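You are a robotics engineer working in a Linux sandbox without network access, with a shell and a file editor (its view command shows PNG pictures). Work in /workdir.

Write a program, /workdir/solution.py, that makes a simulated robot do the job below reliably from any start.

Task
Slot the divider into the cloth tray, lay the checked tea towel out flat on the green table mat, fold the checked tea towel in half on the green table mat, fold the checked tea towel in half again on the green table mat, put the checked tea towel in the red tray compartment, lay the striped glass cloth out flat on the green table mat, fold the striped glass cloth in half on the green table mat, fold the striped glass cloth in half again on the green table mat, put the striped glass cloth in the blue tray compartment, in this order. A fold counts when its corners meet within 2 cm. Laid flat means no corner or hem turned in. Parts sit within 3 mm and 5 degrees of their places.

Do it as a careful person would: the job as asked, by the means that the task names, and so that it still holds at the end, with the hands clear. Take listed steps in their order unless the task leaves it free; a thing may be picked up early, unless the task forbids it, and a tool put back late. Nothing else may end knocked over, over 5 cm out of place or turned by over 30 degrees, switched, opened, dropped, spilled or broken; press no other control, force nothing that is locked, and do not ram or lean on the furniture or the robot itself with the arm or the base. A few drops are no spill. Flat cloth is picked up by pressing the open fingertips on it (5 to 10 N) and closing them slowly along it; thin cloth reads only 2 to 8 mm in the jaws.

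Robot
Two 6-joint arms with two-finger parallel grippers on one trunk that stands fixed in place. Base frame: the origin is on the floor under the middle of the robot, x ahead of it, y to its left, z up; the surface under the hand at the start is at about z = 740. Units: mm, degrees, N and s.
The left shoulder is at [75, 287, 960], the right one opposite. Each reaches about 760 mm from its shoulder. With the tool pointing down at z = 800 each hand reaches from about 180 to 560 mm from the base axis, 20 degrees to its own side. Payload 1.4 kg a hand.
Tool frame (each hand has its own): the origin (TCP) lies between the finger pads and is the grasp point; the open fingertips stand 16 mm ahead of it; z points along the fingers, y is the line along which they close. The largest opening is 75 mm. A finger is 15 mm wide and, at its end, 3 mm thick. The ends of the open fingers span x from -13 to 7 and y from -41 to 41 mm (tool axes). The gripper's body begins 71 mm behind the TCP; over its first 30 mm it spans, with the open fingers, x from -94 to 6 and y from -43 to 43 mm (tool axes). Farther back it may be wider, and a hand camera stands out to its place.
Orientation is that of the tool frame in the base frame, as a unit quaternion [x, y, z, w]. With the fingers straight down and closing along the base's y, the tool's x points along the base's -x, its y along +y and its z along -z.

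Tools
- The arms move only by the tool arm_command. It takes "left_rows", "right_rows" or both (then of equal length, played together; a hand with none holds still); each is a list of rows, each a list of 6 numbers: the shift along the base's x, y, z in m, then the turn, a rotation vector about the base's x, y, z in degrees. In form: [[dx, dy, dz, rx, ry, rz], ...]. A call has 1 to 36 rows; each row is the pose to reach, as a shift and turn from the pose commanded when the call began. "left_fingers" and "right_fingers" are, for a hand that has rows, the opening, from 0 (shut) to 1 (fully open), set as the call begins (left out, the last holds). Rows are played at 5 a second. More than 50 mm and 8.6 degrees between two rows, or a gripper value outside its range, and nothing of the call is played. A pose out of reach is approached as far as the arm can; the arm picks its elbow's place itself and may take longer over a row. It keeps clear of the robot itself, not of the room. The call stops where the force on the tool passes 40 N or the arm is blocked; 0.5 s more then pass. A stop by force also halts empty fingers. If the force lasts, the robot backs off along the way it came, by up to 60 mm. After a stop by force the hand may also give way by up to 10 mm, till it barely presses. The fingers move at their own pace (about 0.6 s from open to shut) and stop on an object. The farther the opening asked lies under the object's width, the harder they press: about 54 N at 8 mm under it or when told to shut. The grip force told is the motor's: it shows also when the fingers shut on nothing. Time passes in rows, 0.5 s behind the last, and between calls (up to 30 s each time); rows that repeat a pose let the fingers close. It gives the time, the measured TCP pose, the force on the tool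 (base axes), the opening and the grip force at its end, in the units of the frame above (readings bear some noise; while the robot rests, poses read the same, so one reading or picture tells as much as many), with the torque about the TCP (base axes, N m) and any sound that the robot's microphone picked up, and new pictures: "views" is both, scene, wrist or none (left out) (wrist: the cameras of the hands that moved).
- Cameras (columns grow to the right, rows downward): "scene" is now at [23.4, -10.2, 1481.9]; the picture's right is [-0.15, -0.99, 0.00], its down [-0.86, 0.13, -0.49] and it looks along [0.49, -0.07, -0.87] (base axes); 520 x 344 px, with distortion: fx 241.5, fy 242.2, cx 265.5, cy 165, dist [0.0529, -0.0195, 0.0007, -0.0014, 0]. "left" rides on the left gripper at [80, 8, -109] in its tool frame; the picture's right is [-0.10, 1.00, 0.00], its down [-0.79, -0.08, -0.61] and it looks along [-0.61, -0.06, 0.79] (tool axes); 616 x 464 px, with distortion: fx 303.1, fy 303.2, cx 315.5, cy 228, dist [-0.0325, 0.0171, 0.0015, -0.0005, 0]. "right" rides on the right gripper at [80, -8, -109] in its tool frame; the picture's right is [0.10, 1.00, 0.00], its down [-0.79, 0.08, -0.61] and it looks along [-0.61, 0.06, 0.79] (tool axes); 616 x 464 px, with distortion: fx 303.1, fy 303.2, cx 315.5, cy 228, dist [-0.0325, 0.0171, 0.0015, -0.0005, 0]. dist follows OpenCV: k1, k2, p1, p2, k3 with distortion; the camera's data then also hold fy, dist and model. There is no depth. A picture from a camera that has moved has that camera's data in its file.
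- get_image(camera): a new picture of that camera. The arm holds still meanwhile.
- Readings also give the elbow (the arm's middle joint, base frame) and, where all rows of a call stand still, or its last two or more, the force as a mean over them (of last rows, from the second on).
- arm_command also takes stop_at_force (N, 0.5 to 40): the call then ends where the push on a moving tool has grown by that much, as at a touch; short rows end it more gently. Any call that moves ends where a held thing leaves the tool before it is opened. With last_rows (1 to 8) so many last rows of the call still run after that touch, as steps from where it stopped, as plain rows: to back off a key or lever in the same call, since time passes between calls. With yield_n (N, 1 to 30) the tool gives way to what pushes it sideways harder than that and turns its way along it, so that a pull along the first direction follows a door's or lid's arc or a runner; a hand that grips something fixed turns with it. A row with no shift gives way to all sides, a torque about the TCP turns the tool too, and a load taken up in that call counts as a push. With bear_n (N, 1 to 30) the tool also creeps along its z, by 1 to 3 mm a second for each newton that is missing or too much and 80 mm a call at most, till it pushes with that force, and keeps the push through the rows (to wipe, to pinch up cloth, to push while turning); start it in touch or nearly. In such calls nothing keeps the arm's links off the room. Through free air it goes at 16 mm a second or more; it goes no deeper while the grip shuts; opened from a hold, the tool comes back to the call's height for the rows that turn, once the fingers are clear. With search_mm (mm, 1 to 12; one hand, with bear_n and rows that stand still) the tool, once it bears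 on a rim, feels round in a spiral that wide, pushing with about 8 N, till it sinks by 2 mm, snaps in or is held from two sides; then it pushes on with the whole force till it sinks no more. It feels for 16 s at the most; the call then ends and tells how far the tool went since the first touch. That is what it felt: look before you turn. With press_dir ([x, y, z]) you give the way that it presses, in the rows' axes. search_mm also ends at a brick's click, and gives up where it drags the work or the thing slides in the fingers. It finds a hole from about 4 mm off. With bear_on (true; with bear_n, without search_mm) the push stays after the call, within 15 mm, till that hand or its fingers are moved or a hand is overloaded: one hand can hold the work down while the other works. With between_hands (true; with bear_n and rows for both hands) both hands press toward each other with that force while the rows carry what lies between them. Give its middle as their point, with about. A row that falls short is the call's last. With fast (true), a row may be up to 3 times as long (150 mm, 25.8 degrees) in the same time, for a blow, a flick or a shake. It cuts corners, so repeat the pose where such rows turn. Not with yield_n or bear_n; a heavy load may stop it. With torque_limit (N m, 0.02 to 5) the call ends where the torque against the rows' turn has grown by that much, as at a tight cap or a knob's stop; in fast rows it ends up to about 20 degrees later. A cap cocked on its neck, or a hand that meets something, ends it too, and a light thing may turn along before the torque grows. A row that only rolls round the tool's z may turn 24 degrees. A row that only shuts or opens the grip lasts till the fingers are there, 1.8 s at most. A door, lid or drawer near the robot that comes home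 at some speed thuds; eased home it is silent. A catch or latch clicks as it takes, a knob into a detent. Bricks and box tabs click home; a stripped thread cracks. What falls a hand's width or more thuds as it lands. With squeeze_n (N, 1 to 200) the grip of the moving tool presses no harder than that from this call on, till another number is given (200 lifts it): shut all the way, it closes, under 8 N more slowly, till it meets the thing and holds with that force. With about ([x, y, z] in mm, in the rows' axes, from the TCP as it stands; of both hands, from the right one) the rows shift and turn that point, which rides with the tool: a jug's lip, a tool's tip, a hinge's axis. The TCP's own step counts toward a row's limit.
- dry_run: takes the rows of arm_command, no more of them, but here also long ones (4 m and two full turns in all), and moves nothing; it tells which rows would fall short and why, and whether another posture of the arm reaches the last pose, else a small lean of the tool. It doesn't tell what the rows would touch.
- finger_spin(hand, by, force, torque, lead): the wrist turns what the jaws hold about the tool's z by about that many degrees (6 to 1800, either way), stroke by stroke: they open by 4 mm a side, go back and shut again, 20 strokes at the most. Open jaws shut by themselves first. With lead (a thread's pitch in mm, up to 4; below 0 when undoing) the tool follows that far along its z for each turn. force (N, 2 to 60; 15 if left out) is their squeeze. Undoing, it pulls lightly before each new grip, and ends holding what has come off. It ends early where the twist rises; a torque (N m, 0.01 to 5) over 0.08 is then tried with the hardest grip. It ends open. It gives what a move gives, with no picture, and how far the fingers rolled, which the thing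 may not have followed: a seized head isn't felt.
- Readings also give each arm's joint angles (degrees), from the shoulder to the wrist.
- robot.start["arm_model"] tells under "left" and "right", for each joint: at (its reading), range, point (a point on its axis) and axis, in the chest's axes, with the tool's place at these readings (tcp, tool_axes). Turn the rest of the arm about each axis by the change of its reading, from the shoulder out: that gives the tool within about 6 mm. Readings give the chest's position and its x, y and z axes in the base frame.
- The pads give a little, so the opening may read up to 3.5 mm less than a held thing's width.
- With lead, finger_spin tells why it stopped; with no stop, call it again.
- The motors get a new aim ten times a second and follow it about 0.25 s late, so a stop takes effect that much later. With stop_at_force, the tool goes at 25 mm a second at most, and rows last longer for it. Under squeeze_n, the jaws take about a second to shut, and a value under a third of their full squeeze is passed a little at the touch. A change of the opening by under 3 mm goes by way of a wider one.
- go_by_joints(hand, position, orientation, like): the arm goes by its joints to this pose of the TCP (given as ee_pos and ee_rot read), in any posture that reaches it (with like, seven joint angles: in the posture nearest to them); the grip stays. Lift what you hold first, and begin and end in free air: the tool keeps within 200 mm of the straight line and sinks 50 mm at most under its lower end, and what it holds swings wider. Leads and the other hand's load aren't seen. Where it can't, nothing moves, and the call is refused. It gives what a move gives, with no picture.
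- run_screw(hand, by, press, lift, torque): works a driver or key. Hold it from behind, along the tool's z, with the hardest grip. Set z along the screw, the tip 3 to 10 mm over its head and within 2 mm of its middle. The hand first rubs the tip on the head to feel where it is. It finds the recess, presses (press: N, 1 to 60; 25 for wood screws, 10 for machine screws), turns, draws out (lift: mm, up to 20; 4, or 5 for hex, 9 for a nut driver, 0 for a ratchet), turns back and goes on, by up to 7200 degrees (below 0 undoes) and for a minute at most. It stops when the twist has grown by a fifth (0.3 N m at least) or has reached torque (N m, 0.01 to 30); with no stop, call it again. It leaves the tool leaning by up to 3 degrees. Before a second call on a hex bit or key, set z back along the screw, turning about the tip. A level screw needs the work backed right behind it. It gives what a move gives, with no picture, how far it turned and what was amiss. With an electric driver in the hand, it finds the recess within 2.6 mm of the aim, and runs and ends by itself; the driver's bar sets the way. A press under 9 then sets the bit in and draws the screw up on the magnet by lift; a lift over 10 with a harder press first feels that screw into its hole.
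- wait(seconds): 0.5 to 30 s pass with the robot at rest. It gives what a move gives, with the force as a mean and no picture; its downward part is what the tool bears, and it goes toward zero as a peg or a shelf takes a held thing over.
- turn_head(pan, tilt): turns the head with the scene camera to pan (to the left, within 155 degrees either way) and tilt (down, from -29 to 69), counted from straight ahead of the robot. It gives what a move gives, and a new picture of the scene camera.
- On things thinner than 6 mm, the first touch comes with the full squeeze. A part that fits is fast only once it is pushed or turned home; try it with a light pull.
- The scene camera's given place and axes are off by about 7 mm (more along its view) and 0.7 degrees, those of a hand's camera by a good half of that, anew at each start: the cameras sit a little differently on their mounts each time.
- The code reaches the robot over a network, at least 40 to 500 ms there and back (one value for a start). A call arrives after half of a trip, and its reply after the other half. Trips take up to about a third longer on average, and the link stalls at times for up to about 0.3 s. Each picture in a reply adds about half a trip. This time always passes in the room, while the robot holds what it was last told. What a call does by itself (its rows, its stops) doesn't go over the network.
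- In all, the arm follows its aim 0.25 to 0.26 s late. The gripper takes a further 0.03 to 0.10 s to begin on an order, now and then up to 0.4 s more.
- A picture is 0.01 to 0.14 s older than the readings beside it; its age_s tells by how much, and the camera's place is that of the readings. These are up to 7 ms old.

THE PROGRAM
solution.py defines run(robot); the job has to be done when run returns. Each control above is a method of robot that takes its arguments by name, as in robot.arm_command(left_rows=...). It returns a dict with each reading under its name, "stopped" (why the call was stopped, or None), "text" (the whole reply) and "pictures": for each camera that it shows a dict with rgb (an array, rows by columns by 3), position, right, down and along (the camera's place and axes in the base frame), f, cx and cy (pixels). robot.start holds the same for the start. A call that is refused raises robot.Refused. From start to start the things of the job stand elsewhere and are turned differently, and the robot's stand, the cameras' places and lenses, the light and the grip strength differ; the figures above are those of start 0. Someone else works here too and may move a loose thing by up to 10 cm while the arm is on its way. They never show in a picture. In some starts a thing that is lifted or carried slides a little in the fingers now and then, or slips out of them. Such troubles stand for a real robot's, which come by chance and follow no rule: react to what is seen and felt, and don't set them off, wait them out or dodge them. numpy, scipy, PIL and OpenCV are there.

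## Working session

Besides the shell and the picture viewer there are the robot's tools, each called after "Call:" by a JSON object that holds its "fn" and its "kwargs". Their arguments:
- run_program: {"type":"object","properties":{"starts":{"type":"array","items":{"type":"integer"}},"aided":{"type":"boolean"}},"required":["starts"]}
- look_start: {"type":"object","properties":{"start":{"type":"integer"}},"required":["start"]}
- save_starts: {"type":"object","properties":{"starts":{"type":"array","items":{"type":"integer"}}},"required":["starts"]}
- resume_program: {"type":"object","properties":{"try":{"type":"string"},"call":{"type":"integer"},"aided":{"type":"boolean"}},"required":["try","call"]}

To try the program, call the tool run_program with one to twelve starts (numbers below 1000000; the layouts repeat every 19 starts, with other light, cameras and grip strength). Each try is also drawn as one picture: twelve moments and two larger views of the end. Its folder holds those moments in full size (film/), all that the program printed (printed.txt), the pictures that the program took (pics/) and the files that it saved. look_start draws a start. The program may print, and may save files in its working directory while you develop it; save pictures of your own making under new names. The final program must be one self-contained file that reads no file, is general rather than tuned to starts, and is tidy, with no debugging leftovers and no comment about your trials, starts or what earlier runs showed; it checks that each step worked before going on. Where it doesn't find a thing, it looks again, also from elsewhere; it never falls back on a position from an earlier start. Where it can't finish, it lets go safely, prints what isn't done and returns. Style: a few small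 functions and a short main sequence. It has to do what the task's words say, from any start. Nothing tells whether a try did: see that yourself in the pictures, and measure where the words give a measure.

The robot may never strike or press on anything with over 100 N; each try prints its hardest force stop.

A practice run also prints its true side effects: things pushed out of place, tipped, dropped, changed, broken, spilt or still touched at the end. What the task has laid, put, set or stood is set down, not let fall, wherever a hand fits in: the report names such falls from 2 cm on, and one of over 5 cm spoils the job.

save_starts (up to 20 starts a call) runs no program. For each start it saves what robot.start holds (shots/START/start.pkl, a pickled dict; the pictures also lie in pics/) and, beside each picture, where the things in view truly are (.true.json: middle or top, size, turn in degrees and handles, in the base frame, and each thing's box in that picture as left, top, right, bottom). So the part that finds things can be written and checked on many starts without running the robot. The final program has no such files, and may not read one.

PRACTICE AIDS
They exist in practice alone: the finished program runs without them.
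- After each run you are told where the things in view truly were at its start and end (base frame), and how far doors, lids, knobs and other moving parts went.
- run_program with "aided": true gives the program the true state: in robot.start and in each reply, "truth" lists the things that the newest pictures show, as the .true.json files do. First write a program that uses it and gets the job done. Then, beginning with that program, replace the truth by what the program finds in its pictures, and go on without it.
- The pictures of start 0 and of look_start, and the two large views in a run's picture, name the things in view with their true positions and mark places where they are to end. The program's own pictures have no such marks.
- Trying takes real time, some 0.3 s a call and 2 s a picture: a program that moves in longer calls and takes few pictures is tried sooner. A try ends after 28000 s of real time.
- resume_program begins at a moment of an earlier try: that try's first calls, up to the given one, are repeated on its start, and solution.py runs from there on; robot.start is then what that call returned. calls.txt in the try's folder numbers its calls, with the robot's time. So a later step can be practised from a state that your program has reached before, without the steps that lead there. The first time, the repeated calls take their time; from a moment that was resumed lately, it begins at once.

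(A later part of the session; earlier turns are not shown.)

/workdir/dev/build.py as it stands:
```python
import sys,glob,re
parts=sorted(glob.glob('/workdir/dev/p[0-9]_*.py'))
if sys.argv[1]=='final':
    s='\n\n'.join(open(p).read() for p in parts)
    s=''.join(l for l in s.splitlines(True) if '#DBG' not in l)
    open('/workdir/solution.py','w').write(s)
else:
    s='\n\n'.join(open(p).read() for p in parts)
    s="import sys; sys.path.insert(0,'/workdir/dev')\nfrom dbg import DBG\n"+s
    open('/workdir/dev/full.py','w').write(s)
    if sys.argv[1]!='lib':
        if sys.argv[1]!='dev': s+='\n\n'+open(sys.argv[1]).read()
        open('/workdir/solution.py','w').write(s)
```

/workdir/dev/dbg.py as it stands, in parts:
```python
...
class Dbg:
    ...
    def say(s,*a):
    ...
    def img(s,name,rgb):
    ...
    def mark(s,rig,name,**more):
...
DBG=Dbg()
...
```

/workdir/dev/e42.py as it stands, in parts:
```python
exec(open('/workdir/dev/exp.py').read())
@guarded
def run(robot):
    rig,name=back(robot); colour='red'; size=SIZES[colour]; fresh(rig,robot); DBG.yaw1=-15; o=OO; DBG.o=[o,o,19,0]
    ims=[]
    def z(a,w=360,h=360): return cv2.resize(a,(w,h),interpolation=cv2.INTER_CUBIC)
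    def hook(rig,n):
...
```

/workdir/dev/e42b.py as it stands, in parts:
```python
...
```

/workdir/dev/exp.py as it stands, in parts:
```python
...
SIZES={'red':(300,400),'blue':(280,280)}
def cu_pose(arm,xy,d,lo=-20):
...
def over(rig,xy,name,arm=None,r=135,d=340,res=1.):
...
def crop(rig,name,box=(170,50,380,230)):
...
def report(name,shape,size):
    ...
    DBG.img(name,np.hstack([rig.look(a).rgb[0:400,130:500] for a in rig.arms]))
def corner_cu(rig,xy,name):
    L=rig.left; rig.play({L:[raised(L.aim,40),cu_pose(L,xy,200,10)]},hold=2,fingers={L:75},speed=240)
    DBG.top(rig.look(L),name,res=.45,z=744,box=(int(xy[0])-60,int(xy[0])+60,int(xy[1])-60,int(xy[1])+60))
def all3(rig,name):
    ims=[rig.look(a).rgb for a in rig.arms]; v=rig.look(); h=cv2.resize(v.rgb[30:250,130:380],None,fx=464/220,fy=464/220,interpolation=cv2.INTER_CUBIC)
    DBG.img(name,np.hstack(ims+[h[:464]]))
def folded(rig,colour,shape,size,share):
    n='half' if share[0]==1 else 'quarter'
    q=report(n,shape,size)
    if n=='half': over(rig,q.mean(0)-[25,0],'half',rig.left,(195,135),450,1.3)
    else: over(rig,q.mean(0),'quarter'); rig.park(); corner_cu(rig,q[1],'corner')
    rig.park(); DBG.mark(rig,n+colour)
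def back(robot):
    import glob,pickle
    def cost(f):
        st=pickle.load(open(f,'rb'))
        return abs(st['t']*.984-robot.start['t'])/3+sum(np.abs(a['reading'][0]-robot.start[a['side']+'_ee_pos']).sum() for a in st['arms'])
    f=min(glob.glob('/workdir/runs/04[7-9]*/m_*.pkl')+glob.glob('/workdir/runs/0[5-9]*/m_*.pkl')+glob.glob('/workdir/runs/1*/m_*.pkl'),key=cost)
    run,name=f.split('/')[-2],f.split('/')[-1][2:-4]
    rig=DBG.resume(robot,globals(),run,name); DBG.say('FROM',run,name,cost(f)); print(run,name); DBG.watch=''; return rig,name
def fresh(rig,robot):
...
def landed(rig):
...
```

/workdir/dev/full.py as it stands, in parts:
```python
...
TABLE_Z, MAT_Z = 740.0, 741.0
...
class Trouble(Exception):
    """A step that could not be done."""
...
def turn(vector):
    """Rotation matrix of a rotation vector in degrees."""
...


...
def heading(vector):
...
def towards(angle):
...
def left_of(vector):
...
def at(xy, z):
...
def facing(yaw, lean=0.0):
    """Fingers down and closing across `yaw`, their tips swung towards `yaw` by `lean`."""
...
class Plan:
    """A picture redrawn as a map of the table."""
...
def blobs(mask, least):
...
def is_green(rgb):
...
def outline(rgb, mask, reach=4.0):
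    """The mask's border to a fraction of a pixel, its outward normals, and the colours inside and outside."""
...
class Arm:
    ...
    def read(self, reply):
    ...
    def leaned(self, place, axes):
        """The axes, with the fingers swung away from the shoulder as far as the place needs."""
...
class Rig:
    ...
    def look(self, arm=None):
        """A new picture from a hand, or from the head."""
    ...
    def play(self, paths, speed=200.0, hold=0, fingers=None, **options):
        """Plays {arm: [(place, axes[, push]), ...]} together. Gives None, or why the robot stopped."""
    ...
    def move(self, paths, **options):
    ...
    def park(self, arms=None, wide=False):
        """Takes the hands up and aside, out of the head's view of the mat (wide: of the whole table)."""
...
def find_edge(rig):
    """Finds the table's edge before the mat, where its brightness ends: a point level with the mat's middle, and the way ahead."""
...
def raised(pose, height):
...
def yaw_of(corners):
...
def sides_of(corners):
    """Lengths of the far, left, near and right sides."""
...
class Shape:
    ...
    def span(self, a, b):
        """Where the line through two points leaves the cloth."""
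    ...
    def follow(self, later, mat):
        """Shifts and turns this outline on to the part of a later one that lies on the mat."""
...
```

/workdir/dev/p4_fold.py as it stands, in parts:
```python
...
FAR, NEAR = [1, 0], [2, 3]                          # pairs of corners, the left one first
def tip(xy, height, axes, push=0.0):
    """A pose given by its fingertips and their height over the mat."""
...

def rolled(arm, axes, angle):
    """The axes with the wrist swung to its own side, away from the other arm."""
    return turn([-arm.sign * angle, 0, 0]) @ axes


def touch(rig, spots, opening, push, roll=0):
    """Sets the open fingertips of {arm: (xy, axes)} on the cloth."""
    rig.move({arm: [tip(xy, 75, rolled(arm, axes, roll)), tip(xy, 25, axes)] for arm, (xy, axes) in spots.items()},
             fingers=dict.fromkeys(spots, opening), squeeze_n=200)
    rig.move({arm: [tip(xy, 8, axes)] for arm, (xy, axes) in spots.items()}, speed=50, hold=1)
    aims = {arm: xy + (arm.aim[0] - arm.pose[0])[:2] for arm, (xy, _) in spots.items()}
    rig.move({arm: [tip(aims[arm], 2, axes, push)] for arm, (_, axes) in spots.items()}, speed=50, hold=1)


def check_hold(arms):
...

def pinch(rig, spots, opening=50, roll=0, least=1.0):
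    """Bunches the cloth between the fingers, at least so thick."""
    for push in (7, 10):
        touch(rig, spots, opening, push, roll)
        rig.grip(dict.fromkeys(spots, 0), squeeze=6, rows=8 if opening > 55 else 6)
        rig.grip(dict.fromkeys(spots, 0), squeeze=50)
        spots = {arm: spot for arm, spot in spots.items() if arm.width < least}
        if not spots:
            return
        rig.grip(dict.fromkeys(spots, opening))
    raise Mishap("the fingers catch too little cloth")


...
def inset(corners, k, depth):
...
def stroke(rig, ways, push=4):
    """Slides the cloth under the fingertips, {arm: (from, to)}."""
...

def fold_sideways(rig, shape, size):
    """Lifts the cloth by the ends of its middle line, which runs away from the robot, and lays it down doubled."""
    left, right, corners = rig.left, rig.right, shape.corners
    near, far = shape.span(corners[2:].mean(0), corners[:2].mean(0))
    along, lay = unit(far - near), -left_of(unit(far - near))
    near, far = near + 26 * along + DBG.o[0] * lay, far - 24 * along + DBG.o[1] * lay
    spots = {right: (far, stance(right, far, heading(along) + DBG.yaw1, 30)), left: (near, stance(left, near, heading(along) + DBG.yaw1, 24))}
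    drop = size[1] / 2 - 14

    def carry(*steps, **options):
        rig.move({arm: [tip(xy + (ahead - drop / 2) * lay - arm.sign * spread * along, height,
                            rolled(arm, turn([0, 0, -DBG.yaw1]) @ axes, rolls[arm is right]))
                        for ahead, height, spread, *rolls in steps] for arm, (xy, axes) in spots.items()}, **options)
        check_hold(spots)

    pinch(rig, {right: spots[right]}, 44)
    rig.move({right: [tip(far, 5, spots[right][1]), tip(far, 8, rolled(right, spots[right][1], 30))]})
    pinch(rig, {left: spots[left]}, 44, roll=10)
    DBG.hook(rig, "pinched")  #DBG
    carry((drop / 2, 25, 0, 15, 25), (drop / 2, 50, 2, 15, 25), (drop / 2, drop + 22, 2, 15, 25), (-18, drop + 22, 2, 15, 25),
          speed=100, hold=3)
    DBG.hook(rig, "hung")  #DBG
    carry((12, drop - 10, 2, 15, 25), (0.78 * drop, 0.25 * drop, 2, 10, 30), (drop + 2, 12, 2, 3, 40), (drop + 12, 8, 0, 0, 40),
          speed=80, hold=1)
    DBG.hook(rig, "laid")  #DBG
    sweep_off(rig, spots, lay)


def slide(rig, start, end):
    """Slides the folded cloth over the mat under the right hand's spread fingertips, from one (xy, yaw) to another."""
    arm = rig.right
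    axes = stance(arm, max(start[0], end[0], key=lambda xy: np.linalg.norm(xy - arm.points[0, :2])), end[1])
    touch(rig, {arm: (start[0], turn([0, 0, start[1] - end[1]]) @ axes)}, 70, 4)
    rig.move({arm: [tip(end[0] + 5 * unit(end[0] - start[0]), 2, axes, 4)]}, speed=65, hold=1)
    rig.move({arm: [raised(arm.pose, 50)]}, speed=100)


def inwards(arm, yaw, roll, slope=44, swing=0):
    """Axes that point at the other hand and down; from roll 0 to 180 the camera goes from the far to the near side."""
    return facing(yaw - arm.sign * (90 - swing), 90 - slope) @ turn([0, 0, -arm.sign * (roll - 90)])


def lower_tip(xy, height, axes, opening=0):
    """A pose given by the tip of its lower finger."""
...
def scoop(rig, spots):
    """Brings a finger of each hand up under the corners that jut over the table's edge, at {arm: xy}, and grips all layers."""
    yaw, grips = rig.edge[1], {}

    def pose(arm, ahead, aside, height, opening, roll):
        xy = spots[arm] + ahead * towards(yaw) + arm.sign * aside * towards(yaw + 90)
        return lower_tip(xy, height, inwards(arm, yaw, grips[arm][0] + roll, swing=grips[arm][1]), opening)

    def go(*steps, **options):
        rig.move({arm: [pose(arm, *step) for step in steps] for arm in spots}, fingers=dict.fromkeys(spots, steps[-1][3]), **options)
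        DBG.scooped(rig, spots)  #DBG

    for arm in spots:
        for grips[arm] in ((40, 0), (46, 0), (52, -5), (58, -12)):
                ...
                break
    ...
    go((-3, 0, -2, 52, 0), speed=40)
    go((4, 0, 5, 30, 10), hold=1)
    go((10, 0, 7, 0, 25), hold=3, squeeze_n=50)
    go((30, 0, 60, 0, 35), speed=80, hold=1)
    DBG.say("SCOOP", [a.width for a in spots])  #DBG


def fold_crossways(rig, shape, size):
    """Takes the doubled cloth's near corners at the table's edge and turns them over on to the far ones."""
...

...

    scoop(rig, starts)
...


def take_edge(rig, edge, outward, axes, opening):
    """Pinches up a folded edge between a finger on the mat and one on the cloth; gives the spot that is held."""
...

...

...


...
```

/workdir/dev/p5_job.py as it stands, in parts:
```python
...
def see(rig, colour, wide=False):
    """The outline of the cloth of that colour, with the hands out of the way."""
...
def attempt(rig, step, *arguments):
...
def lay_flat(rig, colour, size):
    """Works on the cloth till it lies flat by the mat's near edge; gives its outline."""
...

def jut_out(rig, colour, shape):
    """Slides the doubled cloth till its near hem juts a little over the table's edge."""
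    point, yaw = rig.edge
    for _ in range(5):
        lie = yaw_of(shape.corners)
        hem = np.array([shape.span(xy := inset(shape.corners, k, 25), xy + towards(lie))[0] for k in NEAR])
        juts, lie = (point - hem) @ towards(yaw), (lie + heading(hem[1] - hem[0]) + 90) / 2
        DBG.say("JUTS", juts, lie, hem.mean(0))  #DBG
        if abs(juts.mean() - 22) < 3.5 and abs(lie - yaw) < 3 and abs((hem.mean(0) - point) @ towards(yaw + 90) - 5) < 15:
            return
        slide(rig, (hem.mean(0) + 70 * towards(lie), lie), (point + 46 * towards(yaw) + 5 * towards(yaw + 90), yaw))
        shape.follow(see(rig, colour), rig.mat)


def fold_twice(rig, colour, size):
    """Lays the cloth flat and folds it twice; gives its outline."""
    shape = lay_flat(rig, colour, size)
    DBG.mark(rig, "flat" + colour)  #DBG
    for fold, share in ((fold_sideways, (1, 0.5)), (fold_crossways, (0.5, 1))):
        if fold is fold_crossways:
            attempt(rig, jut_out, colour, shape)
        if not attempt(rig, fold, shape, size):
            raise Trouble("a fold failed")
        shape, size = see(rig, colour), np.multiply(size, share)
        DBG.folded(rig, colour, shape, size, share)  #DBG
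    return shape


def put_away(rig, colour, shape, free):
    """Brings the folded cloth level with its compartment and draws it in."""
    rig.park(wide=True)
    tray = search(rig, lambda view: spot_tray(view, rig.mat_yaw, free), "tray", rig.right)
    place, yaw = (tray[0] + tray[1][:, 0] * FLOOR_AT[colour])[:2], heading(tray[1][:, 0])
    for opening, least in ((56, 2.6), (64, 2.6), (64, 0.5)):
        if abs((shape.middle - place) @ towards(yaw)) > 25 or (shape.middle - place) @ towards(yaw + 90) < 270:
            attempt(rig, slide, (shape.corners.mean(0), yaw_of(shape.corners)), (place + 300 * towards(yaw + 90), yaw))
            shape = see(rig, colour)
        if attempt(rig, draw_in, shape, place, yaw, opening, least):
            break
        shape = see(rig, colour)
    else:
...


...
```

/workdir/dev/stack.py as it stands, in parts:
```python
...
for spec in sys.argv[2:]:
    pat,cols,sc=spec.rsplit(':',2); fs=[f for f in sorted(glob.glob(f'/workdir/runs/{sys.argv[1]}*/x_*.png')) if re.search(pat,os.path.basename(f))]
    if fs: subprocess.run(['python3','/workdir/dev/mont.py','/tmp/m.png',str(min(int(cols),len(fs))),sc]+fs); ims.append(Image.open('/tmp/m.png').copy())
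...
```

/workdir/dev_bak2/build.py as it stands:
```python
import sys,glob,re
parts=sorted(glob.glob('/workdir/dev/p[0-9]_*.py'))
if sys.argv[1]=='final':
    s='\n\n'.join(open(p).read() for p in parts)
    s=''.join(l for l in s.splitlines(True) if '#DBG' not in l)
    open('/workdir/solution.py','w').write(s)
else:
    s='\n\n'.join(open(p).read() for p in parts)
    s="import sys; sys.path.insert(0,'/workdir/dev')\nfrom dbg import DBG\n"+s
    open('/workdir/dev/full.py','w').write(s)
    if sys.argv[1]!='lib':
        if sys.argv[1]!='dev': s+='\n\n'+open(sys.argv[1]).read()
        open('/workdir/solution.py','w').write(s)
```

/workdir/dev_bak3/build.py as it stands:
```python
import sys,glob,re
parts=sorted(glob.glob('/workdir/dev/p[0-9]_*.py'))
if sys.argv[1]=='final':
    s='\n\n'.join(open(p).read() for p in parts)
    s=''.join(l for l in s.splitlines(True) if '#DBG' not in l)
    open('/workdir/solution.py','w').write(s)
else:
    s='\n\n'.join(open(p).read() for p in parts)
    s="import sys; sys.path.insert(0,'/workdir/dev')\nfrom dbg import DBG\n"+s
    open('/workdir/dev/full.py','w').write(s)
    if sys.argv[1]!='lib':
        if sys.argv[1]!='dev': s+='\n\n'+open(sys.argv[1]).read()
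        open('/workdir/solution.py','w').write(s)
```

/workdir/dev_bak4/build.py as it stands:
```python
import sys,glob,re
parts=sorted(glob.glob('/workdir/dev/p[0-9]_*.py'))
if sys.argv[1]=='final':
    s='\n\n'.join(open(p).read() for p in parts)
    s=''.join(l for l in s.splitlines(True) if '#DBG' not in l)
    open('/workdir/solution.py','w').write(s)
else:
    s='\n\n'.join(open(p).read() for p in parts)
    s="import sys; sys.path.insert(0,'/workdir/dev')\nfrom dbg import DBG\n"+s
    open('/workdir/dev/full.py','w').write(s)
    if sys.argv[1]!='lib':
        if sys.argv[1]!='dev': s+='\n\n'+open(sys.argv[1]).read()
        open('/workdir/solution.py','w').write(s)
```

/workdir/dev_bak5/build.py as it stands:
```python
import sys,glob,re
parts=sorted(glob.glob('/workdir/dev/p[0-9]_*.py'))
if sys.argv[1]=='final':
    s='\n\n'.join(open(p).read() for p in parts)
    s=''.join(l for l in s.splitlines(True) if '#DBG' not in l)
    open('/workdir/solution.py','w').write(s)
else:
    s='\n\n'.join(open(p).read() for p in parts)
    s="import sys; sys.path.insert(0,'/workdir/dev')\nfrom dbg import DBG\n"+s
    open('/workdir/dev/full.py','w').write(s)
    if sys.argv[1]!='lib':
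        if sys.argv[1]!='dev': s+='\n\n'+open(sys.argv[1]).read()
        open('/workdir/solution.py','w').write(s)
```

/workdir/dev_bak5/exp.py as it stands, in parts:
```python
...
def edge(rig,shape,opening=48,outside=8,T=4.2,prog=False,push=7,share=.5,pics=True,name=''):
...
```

```bash
cd /workdir; python3 dev/build.py dev/e42b.py
```

```text
(no output)
```

Call:
{"fn": "resume_program", "kwargs": {"try": "047_start137", "call": 107}}

```text
start 137: the program ran to its end; ended at 240 s after 27 calls; force stops 0; side effects: none; picture: runs/080_start137/film.png
truly, at the start (base frame, mm): cloth tray middle [499.0, -427.0, 760.0], turned -89.0 degrees; tray divider middle [570.0, -261.0, 766.0], turned -1.0 degrees; checked tea towel middle [607.0, 301.0, 754.0]; green table mat top [575.0, -30.0, 741.0], turned -90.0 degrees; red tray compartment top [597.0, -425.0, 746.0], turned -89.0 degrees; striped glass cloth middle [398.0, 305.0, 750.0]; blue tray compartment top [401.0, -428.0, 746.0], turned -89.0 degrees; lemon curd jar middle [385.0, -660.0, 766.0], turned -90.0 degrees; plum jam jar middle [375.0, -755.0, 766.0], turned -90.0 degrees; shortbread box middle [505.0, -660.0, 756.0], turned 3.0 degrees; fudge box middle [490.0, -750.0, 755.0], turned -4.0 degrees
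truly, at the end (base frame, mm): cloth tray middle [499.0, -427.0, 760.0], turned -89.0 degrees; tray divider middle [498.0, -426.0, 772.0], turned -89.0 degrees; checked tea towel middle [470.0, -49.0, 744.0]; green table mat top [575.0, -30.0, 741.0], turned -90.0 degrees; red tray compartment top [597.0, -425.0, 746.0], turned -89.0 degrees; striped glass cloth middle [399.0, 304.0, 750.0]; blue tray compartment top [401.0, -428.0, 746.0], turned -89.0 degrees; lemon curd jar middle [385.0, -660.0, 766.0], turned -90.0 degrees; shortbread box middle [505.0, -660.0, 756.0], turned 3.0 degrees
047_start137 flatred
```

```bash
cd /workdir; python3 -c "
import cv2,glob,numpy as np
cv2.imwrite('v.png',np.vstack([cv2.imread(f) for f in sorted(glob.glob('runs/*/x_*stages.png'))[-2:]]))"
```

```text
(no output)
```

View /workdir/v.png

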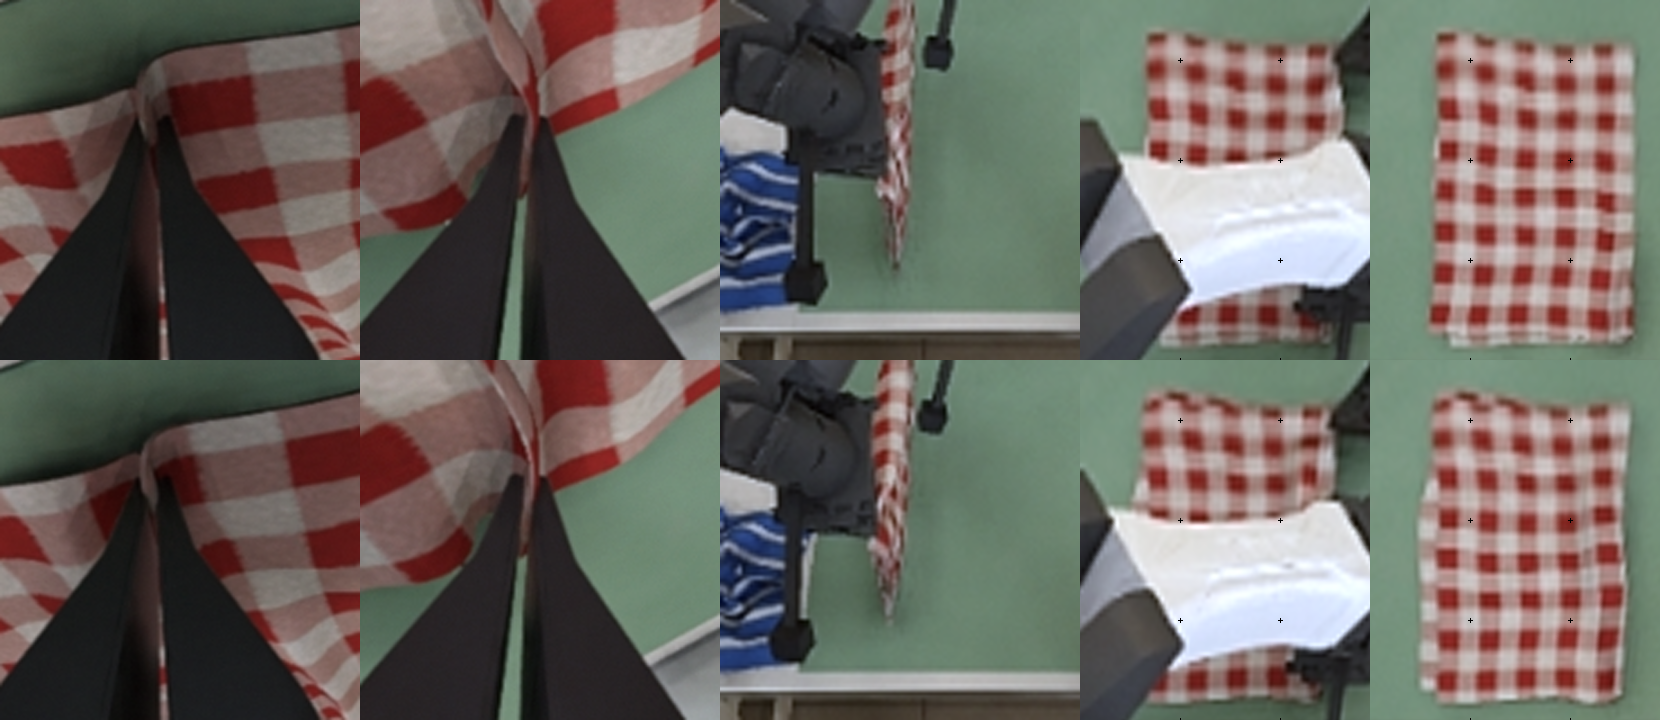

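```bash
cd /workdir; cp -r dev dev_bak6; python3 - <<'E'
p='dev/p4_fold.py'; s=open(p).read()
# drop the tent fold
s=s.replace(s[s.index("def fold_sideways("):s.index("def slide(")],"")
s=s.replace(s[s.index("def rolled("):s.index("def touch(")],"")
s=s.replace("def touch(rig, spots, opening, push, roll=0):","def touch(rig, spots, opening, push):").replace("tip(xy, 75, rolled(arm, axes, roll))","tip(xy, 75, axes)")
s=s.replace("def pinch(rig, spots, opening=50, roll=0, least=1.0):","def pinch(rig, spots, opening=50):").replace("touch(rig, spots, opening, push, roll)","touch(rig, spots, opening, push)").replace("if arm.width < least}","if arm.width < 1}").replace("Bunches the cloth between the fingers, at least so thick.","Bunches the cloth between the fingers.").replace("rows=8 if opening > 55 else 6","rows=6")
s=s.replace('''def inwards(''','''def turn_round(rig, corners, middle):
    """Turns the cloth a quarter turn to the left under one fingertip of each hand, and brings its middle to a place."""
    start, ways = corners.mean(0), {}
    angle = rig.mat_yaw + 90 - yaw_of(corners)
    for arm, k in zip(rig.arms, (1, 3)):
        spoke, ways[arm] = (corners[k] - start) * DBG.spoke, []
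        for share in np.linspace(0, 1.03, 7):
            xy = start + (middle - start) * min(1, 2 * share) + turn([0, 0, angle * share])[:2, :2] @ spoke
            ways[arm].append((xy, arm.leaned(at(xy, MAT_Z + 16), facing(angle * (share - 0.5) - 25 * arm.sign))))
    touch(rig, {arm: way[0] for arm, way in ways.items()}, 8, 4)
    rig.move({arm: [tip(xy, 0, axes, 4) for xy, axes in way[1:]] for arm, way in ways.items()}, speed=70, hold=1)
    rig.move({arm: [raised(arm.pose, 40)] for arm in ways}, speed=100)


def inwards(''')
s=s.replace('''    go((4, 0, 5, 30, 10), hold=1)
    go((10, 0, 7, 0, 25), hold=3, squeeze_n=50)
    go((30, 0, 60, 0, 35), speed=80, hold=1)
''','''    go((-2, 0, 4, 30, 14), hold=1)
    go((-1, 0, 6, 0, 28), hold=3, squeeze_n=50)
    go((30, 0, 60, 0, 35), speed=80, hold=1)
''')
old=s[s.index("def fold_crossways("):s.index("def take_edge(")]
new='''def corner_seen(view, guess, ahead, outward):
    """The cloth's corner on the mat that lies within 5 cm of the guess, or None."""
    plan = Plan(view, step=0.7, box=(guess[0] - 50, guess[0] + 50, guess[1] - 35, guess[1] + 35))
    mask = blobs(ndi.binary_opening(~is_green(plan.rgb) & plan.seen, iterations=2), 400)
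    mask &= (plan.places - guess) @ outward > -25
    places = plan.places[mask]
    corner = places[(places @ (ahead + 1.5 * outward)).argmax()] if len(places) else None
    DBG.corner(plan, mask, guess, corner)  #DBG
    return corner if corner is not None and (np.abs(corner - guess) < [45, 30]).all() else None


def fold(rig, shape, size):
    """Takes the cloth's near corners at the table's edge and turns them over on to the far ones."""
    (point, yaw), along = rig.edge, towards(yaw_of(shape.corners))
    drag = max(0.0, size[0] - 300)          # a long cloth is drawn nearer, within reach
    starts, grips, targets = {}, {}, dict(zip(rig.arms, shape.corners[FAR] - drag * along))
    for arm, side, depth in zip(rig.arms, shape.span(point + 10 * towards(yaw), point + 10 * towards(yaw) + towards(yaw - 90)), (24, 22)):
        starts[arm] = side - 10 * towards(yaw) - arm.sign * depth * towards(yaw + 90)
        jut = np.linalg.norm(shape.span(starts[arm], starts[arm] + along)[0] - starts[arm])
        grips[arm] = (jut + DBG.o[0]) * along + arm.sign * (depth + DBG.o[1]) * left_of(along)
        DBG.say("JUT", jut, starts[arm], targets[arm])  #DBG

    def carry(*steps, opening=0, **options):
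        rig.move({arm: [lower_tip(xy + (targets[arm] - grips[arm] - xy) * share + arm.sign * out * left_of(along), height,
                                  inwards(arm, heading(along), roll, slope), opening) for share, out, height, roll, slope in steps]
                  for arm, xy in starts.items()}, fingers=dict.fromkeys(starts, opening), **options)
        if not opening:
            check_hold(starts)

    scoop(rig, starts)
    top = 0.39 * size[0]
    carry((0.12, 0, top + 0.7 * drag, 80, 42) if drag else (0.25, 0, 0.8 * top, 80, 42), (0.5, 0, top, 110, 42),
          (0.74, 0, 0.6 * top, 150, 40), (0.78, 0, 50, 165, 36), speed=90, hold=2)
    for arm in starts:
        corner = corner_seen(rig.look(arm), targets[arm], along, arm.sign * left_of(along))
        DBG.say("CORNER", None if corner is None else corner - targets[arm], arm.pose[0] - arm.aim[0])  #DBG
        targets[arm] = targets[arm] if corner is None else corner
    carry((0.97, 0, 28, 168, 36), (1, 0, 11, 172, 36), speed=70, hold=1)
    DBG.landed(rig)  #DBG
    carry((1, 0, 11, 172, 36), opening=18, speed=60, squeeze_n=200)
    carry((1, 0, 11, 172, 36), (1, 18, 10, 172, 36), (1, 38, 10, 172, 36), (1, 50, 50, 172, 36), opening=36, speed=60)


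'''
s=s.replace(old,new); open(p,'w').write(s)

p='dev/p5_job.py'; s=open(p).read()
old=s[s.index("def jut_out("):s.index("def put_away(")]
new='''def jut_out(rig, colour, shape):
    """Slides the cloth till its near hem juts a little over the table's edge."""
    point, yaw = rig.edge
    ahead, aside, wide = towards(yaw), towards(yaw + 90), sides_of(shape.corners)[2] > 240
    point = point + (20 if wide else 5) * aside
    for _ in range(5):
        lie = yaw_of(shape.corners)
        hem = np.array([shape.span(xy := inset(shape.corners, k, 25), xy + towards(lie))[0] for k in NEAR])
        juts, lie = (point - hem) @ ahead, (lie + heading(hem[1] - hem[0]) + 90) / 2
        DBG.say("JUTS", juts, lie, hem.mean(0))  #DBG
        if np.abs(juts - 22).max() < 5 and abs((hem.mean(0) - point) @ aside) < 12:
            return
        if wide:
            reach = np.linalg.norm(hem[0] - hem[1]) / 2 + 3
            stroke(rig, {arm: (xy + 50 * towards(lie), point + 26 * ahead + arm.sign * reach * aside) for arm, xy in zip(rig.arms, hem)})
        else:
            slide(rig, (hem.mean(0) + 70 * towards(lie), lie), (point + 46 * ahead, yaw))
        shape.follow(see(rig, colour), rig.mat)


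def fold_twice(rig, colour, size):
    """Lays the cloth flat and folds it twice; gives its outline."""
    shape = lay_flat(rig, colour, size)
    DBG.mark(rig, "flat" + colour)  #DBG
    return fold_both(rig, colour, shape, size)


def fold_both(rig, colour, shape, size):
    for _ in range(2):
        if size[1] > size[0]:
            size = size[::-1]
            turn_round(rig, shape.corners, rig.mat[2:].mean(0) + (size[0] / 2 + 18) * towards(rig.mat_yaw) + 15 * towards(rig.mat_yaw + 90))
            shape = see(rig, colour)
            DBG.turned(rig, colour, shape, size)  #DBG
        attempt(rig, jut_out, colour, shape)
        if not attempt(rig, fold, shape, size):
            raise Trouble("a fold failed")
        shape, size = see(rig, colour), (size[0] / 2, size[1])
        DBG.folded(rig, colour, shape, size)  #DBG
    return shape


'''
s=s.replace(old,new); open(p,'w').write(s)

s=open('dev/exp.py').read()
s=s.replace(s[s.index("def folded("):s.index("def back(")],'''def folded(rig,colour,shape,size):
    n='half' if size[1]>240 else 'quarter'
    q=report(n,shape,size)
    if n=='half':
        over(rig,q.mean(0),'half',rig.left,(125,175),420,1.2); corner_cu(rig,q[1],'hcl'); rig.park(); corner_cu(rig,q[0],'hcr',rig.right)
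    else: over(rig,q.mean(0),'quarter'); rig.park(); corner_cu(rig,q[1],'corner')
    rig.park(); DBG.mark(rig,n+colour)
def turned(rig,colour,shape,size):
    n='turned' if size[1]>240 else 'hturned'; report(n,shape,size); DBG.top(rig.look(),n,res=1.6,box=(280,740,-230,200)); DBG.mark(rig,n+colour)
def corner(plan,mask,guess,c):
    im=plan.rgb.copy(); im[mask^ndi.binary_erosion(mask)]=(0,255,255)
    for p,col in ((guess,(0,0,0)),(c,(255,255,0))):
        if p is not None: cv2.drawMarker(im,tuple(int(v) for v in ((p-plan.origin)/plan.step)[::-1]),col,0,7)
    DBG.img('target',im[::-1,::-1])
DBG.turned=turned; DBG.corner=corner; DBG.spoke=.7; DBG.o=[6,0]
''')
s=s.replace(s[s.index("def corner_cu("):s.index("def all3(")],'''def corner_cu(rig,xy,name,L=None):
    L=L or rig.left; rig.play({L:[raised(L.aim,40),cu_pose(L,xy,200,10)]},hold=2,fingers={L:75},speed=240)
    DBG.top(rig.look(L),name,res=.5,z=744,box=(int(xy[0])-45,int(xy[0])+35,int(xy[1])-40,int(xy[1])+40))
''')
open('dev/exp.py','w').write(s)
open('dev/e43.py','w').write('''exec(open('/workdir/dev/exp.py').read())
@guarded
def run(robot):
    rig,name=back(robot); colour='red'; size=SIZES[colour]; fresh(rig,robot)
    rig.park(); find_edge(rig); shape=see(rig,colour); fold_both(rig,colour,shape,size)
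''')
E
cat > dev/grid.py <<'E'
import cv2,glob,numpy as np,re,sys
# grid.py RUNGLOB 'regex:scale' ... : flow layout of a run's pictures
ds=sorted(glob.glob(f'/workdir/runs/{sys.argv[1]}*')); ds=ds[-1:] if sys.argv[1]=='' else ds; ims=[]
for d in ds:
  for spec in sys.argv[2:]:
    rx,sc,*crop=spec.split(':')
    for f in sorted(glob.glob(d+'/x_*.png')):
        n=f.split('/x_')[1][:-4]
        if re.fullmatch(r'\d+_('+rx+')',n) or re.fullmatch(rx,n):
            a=cv2.imread(f)
            if crop: x0,y0,x1,y1=map(int,crop[0].split(',')); a=a[y0:y1,x0:x1]
            a=cv2.resize(a,None,fx=float(sc),fy=float(sc),interpolation=cv2.INTER_AREA if float(sc)<1 else cv2.INTER_CUBIC)
            cv2.putText(a,(d.split('start')[1]+' ' if len(ds)>1 else '')+n,(2,11),0,.4,(0,255,255),1); ims.append(a)
rows=[[]]
for a in ims:
    if sum(i.shape[1] for i in rows[-1])+a.shape[1]>1700: rows.append([])
    rows[-1].append(a)
rows=[np.hstack([np.pad(i,((0,max(j.shape[0] for j in r)-i.shape[0]),(0,0),(0,0))) for i in r]) for r in rows]
cv2.imwrite('/workdir/v.png',np.vstack([np.pad(r,((0,0),(0,max(q.shape[1] for q in rows)-r.shape[1]),(0,0))) for r in rows]))
E
cat > dev/last.sh <<'E'
#!/bin/bash
r=$(ls -d /workdir/runs/* | tail -1); grep -vE "  \. |FROM|resume|TEDGE|${X:-\] SP |MARK}" $r/log.txt | cut -c1-170 | tail -${T:-30}; rm -f /workdir/v.png; python3 /workdir/dev/grid.py '' "$@"
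E
chmod +x dev/last.sh; python3 dev/build.py dev/e43.py
```

```text
(no output)
```

Call:
{"fn": "resume_program", "kwargs": {"try": "047_start137", "call": 107}}

```text
start 137: the program ran to its end; ended at 293 s after 58 calls; force stops 0; side effects: none; picture: runs/081_start137/film.png
truly, at the start (base frame, mm): cloth tray middle [499.0, -427.0, 760.0], turned -89.0 degrees; tray divider middle [570.0, -261.0, 766.0], turned -1.0 degrees; checked tea towel middle [607.0, 301.0, 754.0]; green table mat top [575.0, -30.0, 741.0], turned -90.0 degrees; red tray compartment top [597.0, -425.0, 746.0], turned -89.0 degrees; striped glass cloth middle [398.0, 305.0, 750.0]; blue tray compartment top [401.0, -428.0, 746.0], turned -89.0 degrees; lemon curd jar middle [385.0, -660.0, 766.0], turned -90.0 degrees; plum jam jar middle [375.0, -755.0, 766.0], turned -90.0 degrees; shortbread box middle [505.0, -660.0, 756.0], turned 3.0 degrees; fudge box middle [490.0, -750.0, 755.0], turned -4.0 degrees
truly, at the end (base frame, mm): cloth tray middle [499.0, -427.0, 760.0], turned -89.0 degrees; checked tea towel middle [459.0, -15.0, 743.0]; green table mat top [575.0, -30.0, 741.0], turned -90.0 degrees; striped glass cloth middle [399.0, 304.0, 750.0]; blue tray compartment top [401.0, -428.0, 746.0], turned -89.0 degrees
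047_start137 flatred
fold: out of reach
```

```bash
cd /workdir; T=40 dev/last.sh 'h?turned|half|quarter:1' 'target|hcl|hcr|corner:1' 'scoop|landed:0.7'
```

```text
[121 220s] FOLD turned area 1.00 [10.  10.   4.6  7.3] out [9.6 6. ] [296.2 390.7 303.1 400.1] [519.7 -26.3] -3.29
[123 222s] JUTS [-50.2 -37.2] -2.86 [316.2  -8.9]
[130 235s] JUTS [11.4 10.7] 0.27 [261.5 -15.2]
[137 247s] JUTS [15.2 13.2] 0.54 [258.3 -16.4]
[144 259s] JUTS [17.  13.4] 0.9 [257.3 -17.4]
[151 271s] JUTS [16.9 15.3] 0.47 [256.4 -16.1]
[158 283s] JUT 17.4 [272.2 108.3] [546.  127.9]
[158 283s] JUT 16.27 [ 272.8 -146.2] [ 561.6 -167.9]
[159 283s] GRIP left (40, 0)
[163 283s] GRIP right (58, -12)
[164 291s]     ! ['right hand out of reach, approached as far as the arm can: row 19 (row 19: joint 6 at its end (1 is at the shoulder); short by 19.0 mm and 6.0 degrees)
[164 291s] MISHAP fold out of reach
[165 292s] CRASH Traceback (most recent call last):
  File "<string>", line 21, in g
  File "solution.py", line 1306, in run
    rig.park(); find_edge(rig); shape=see(rig,colour); fold_both(rig,colour,shape,size)
                                                       ~~~~~~~~~^^^^^^^^^^^^^^^^^^^^^^^
  File "solution.py", line 1255, in fold_both
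    raise Trouble("a fold failed")
<run_path>.Trouble: a fold failed
```

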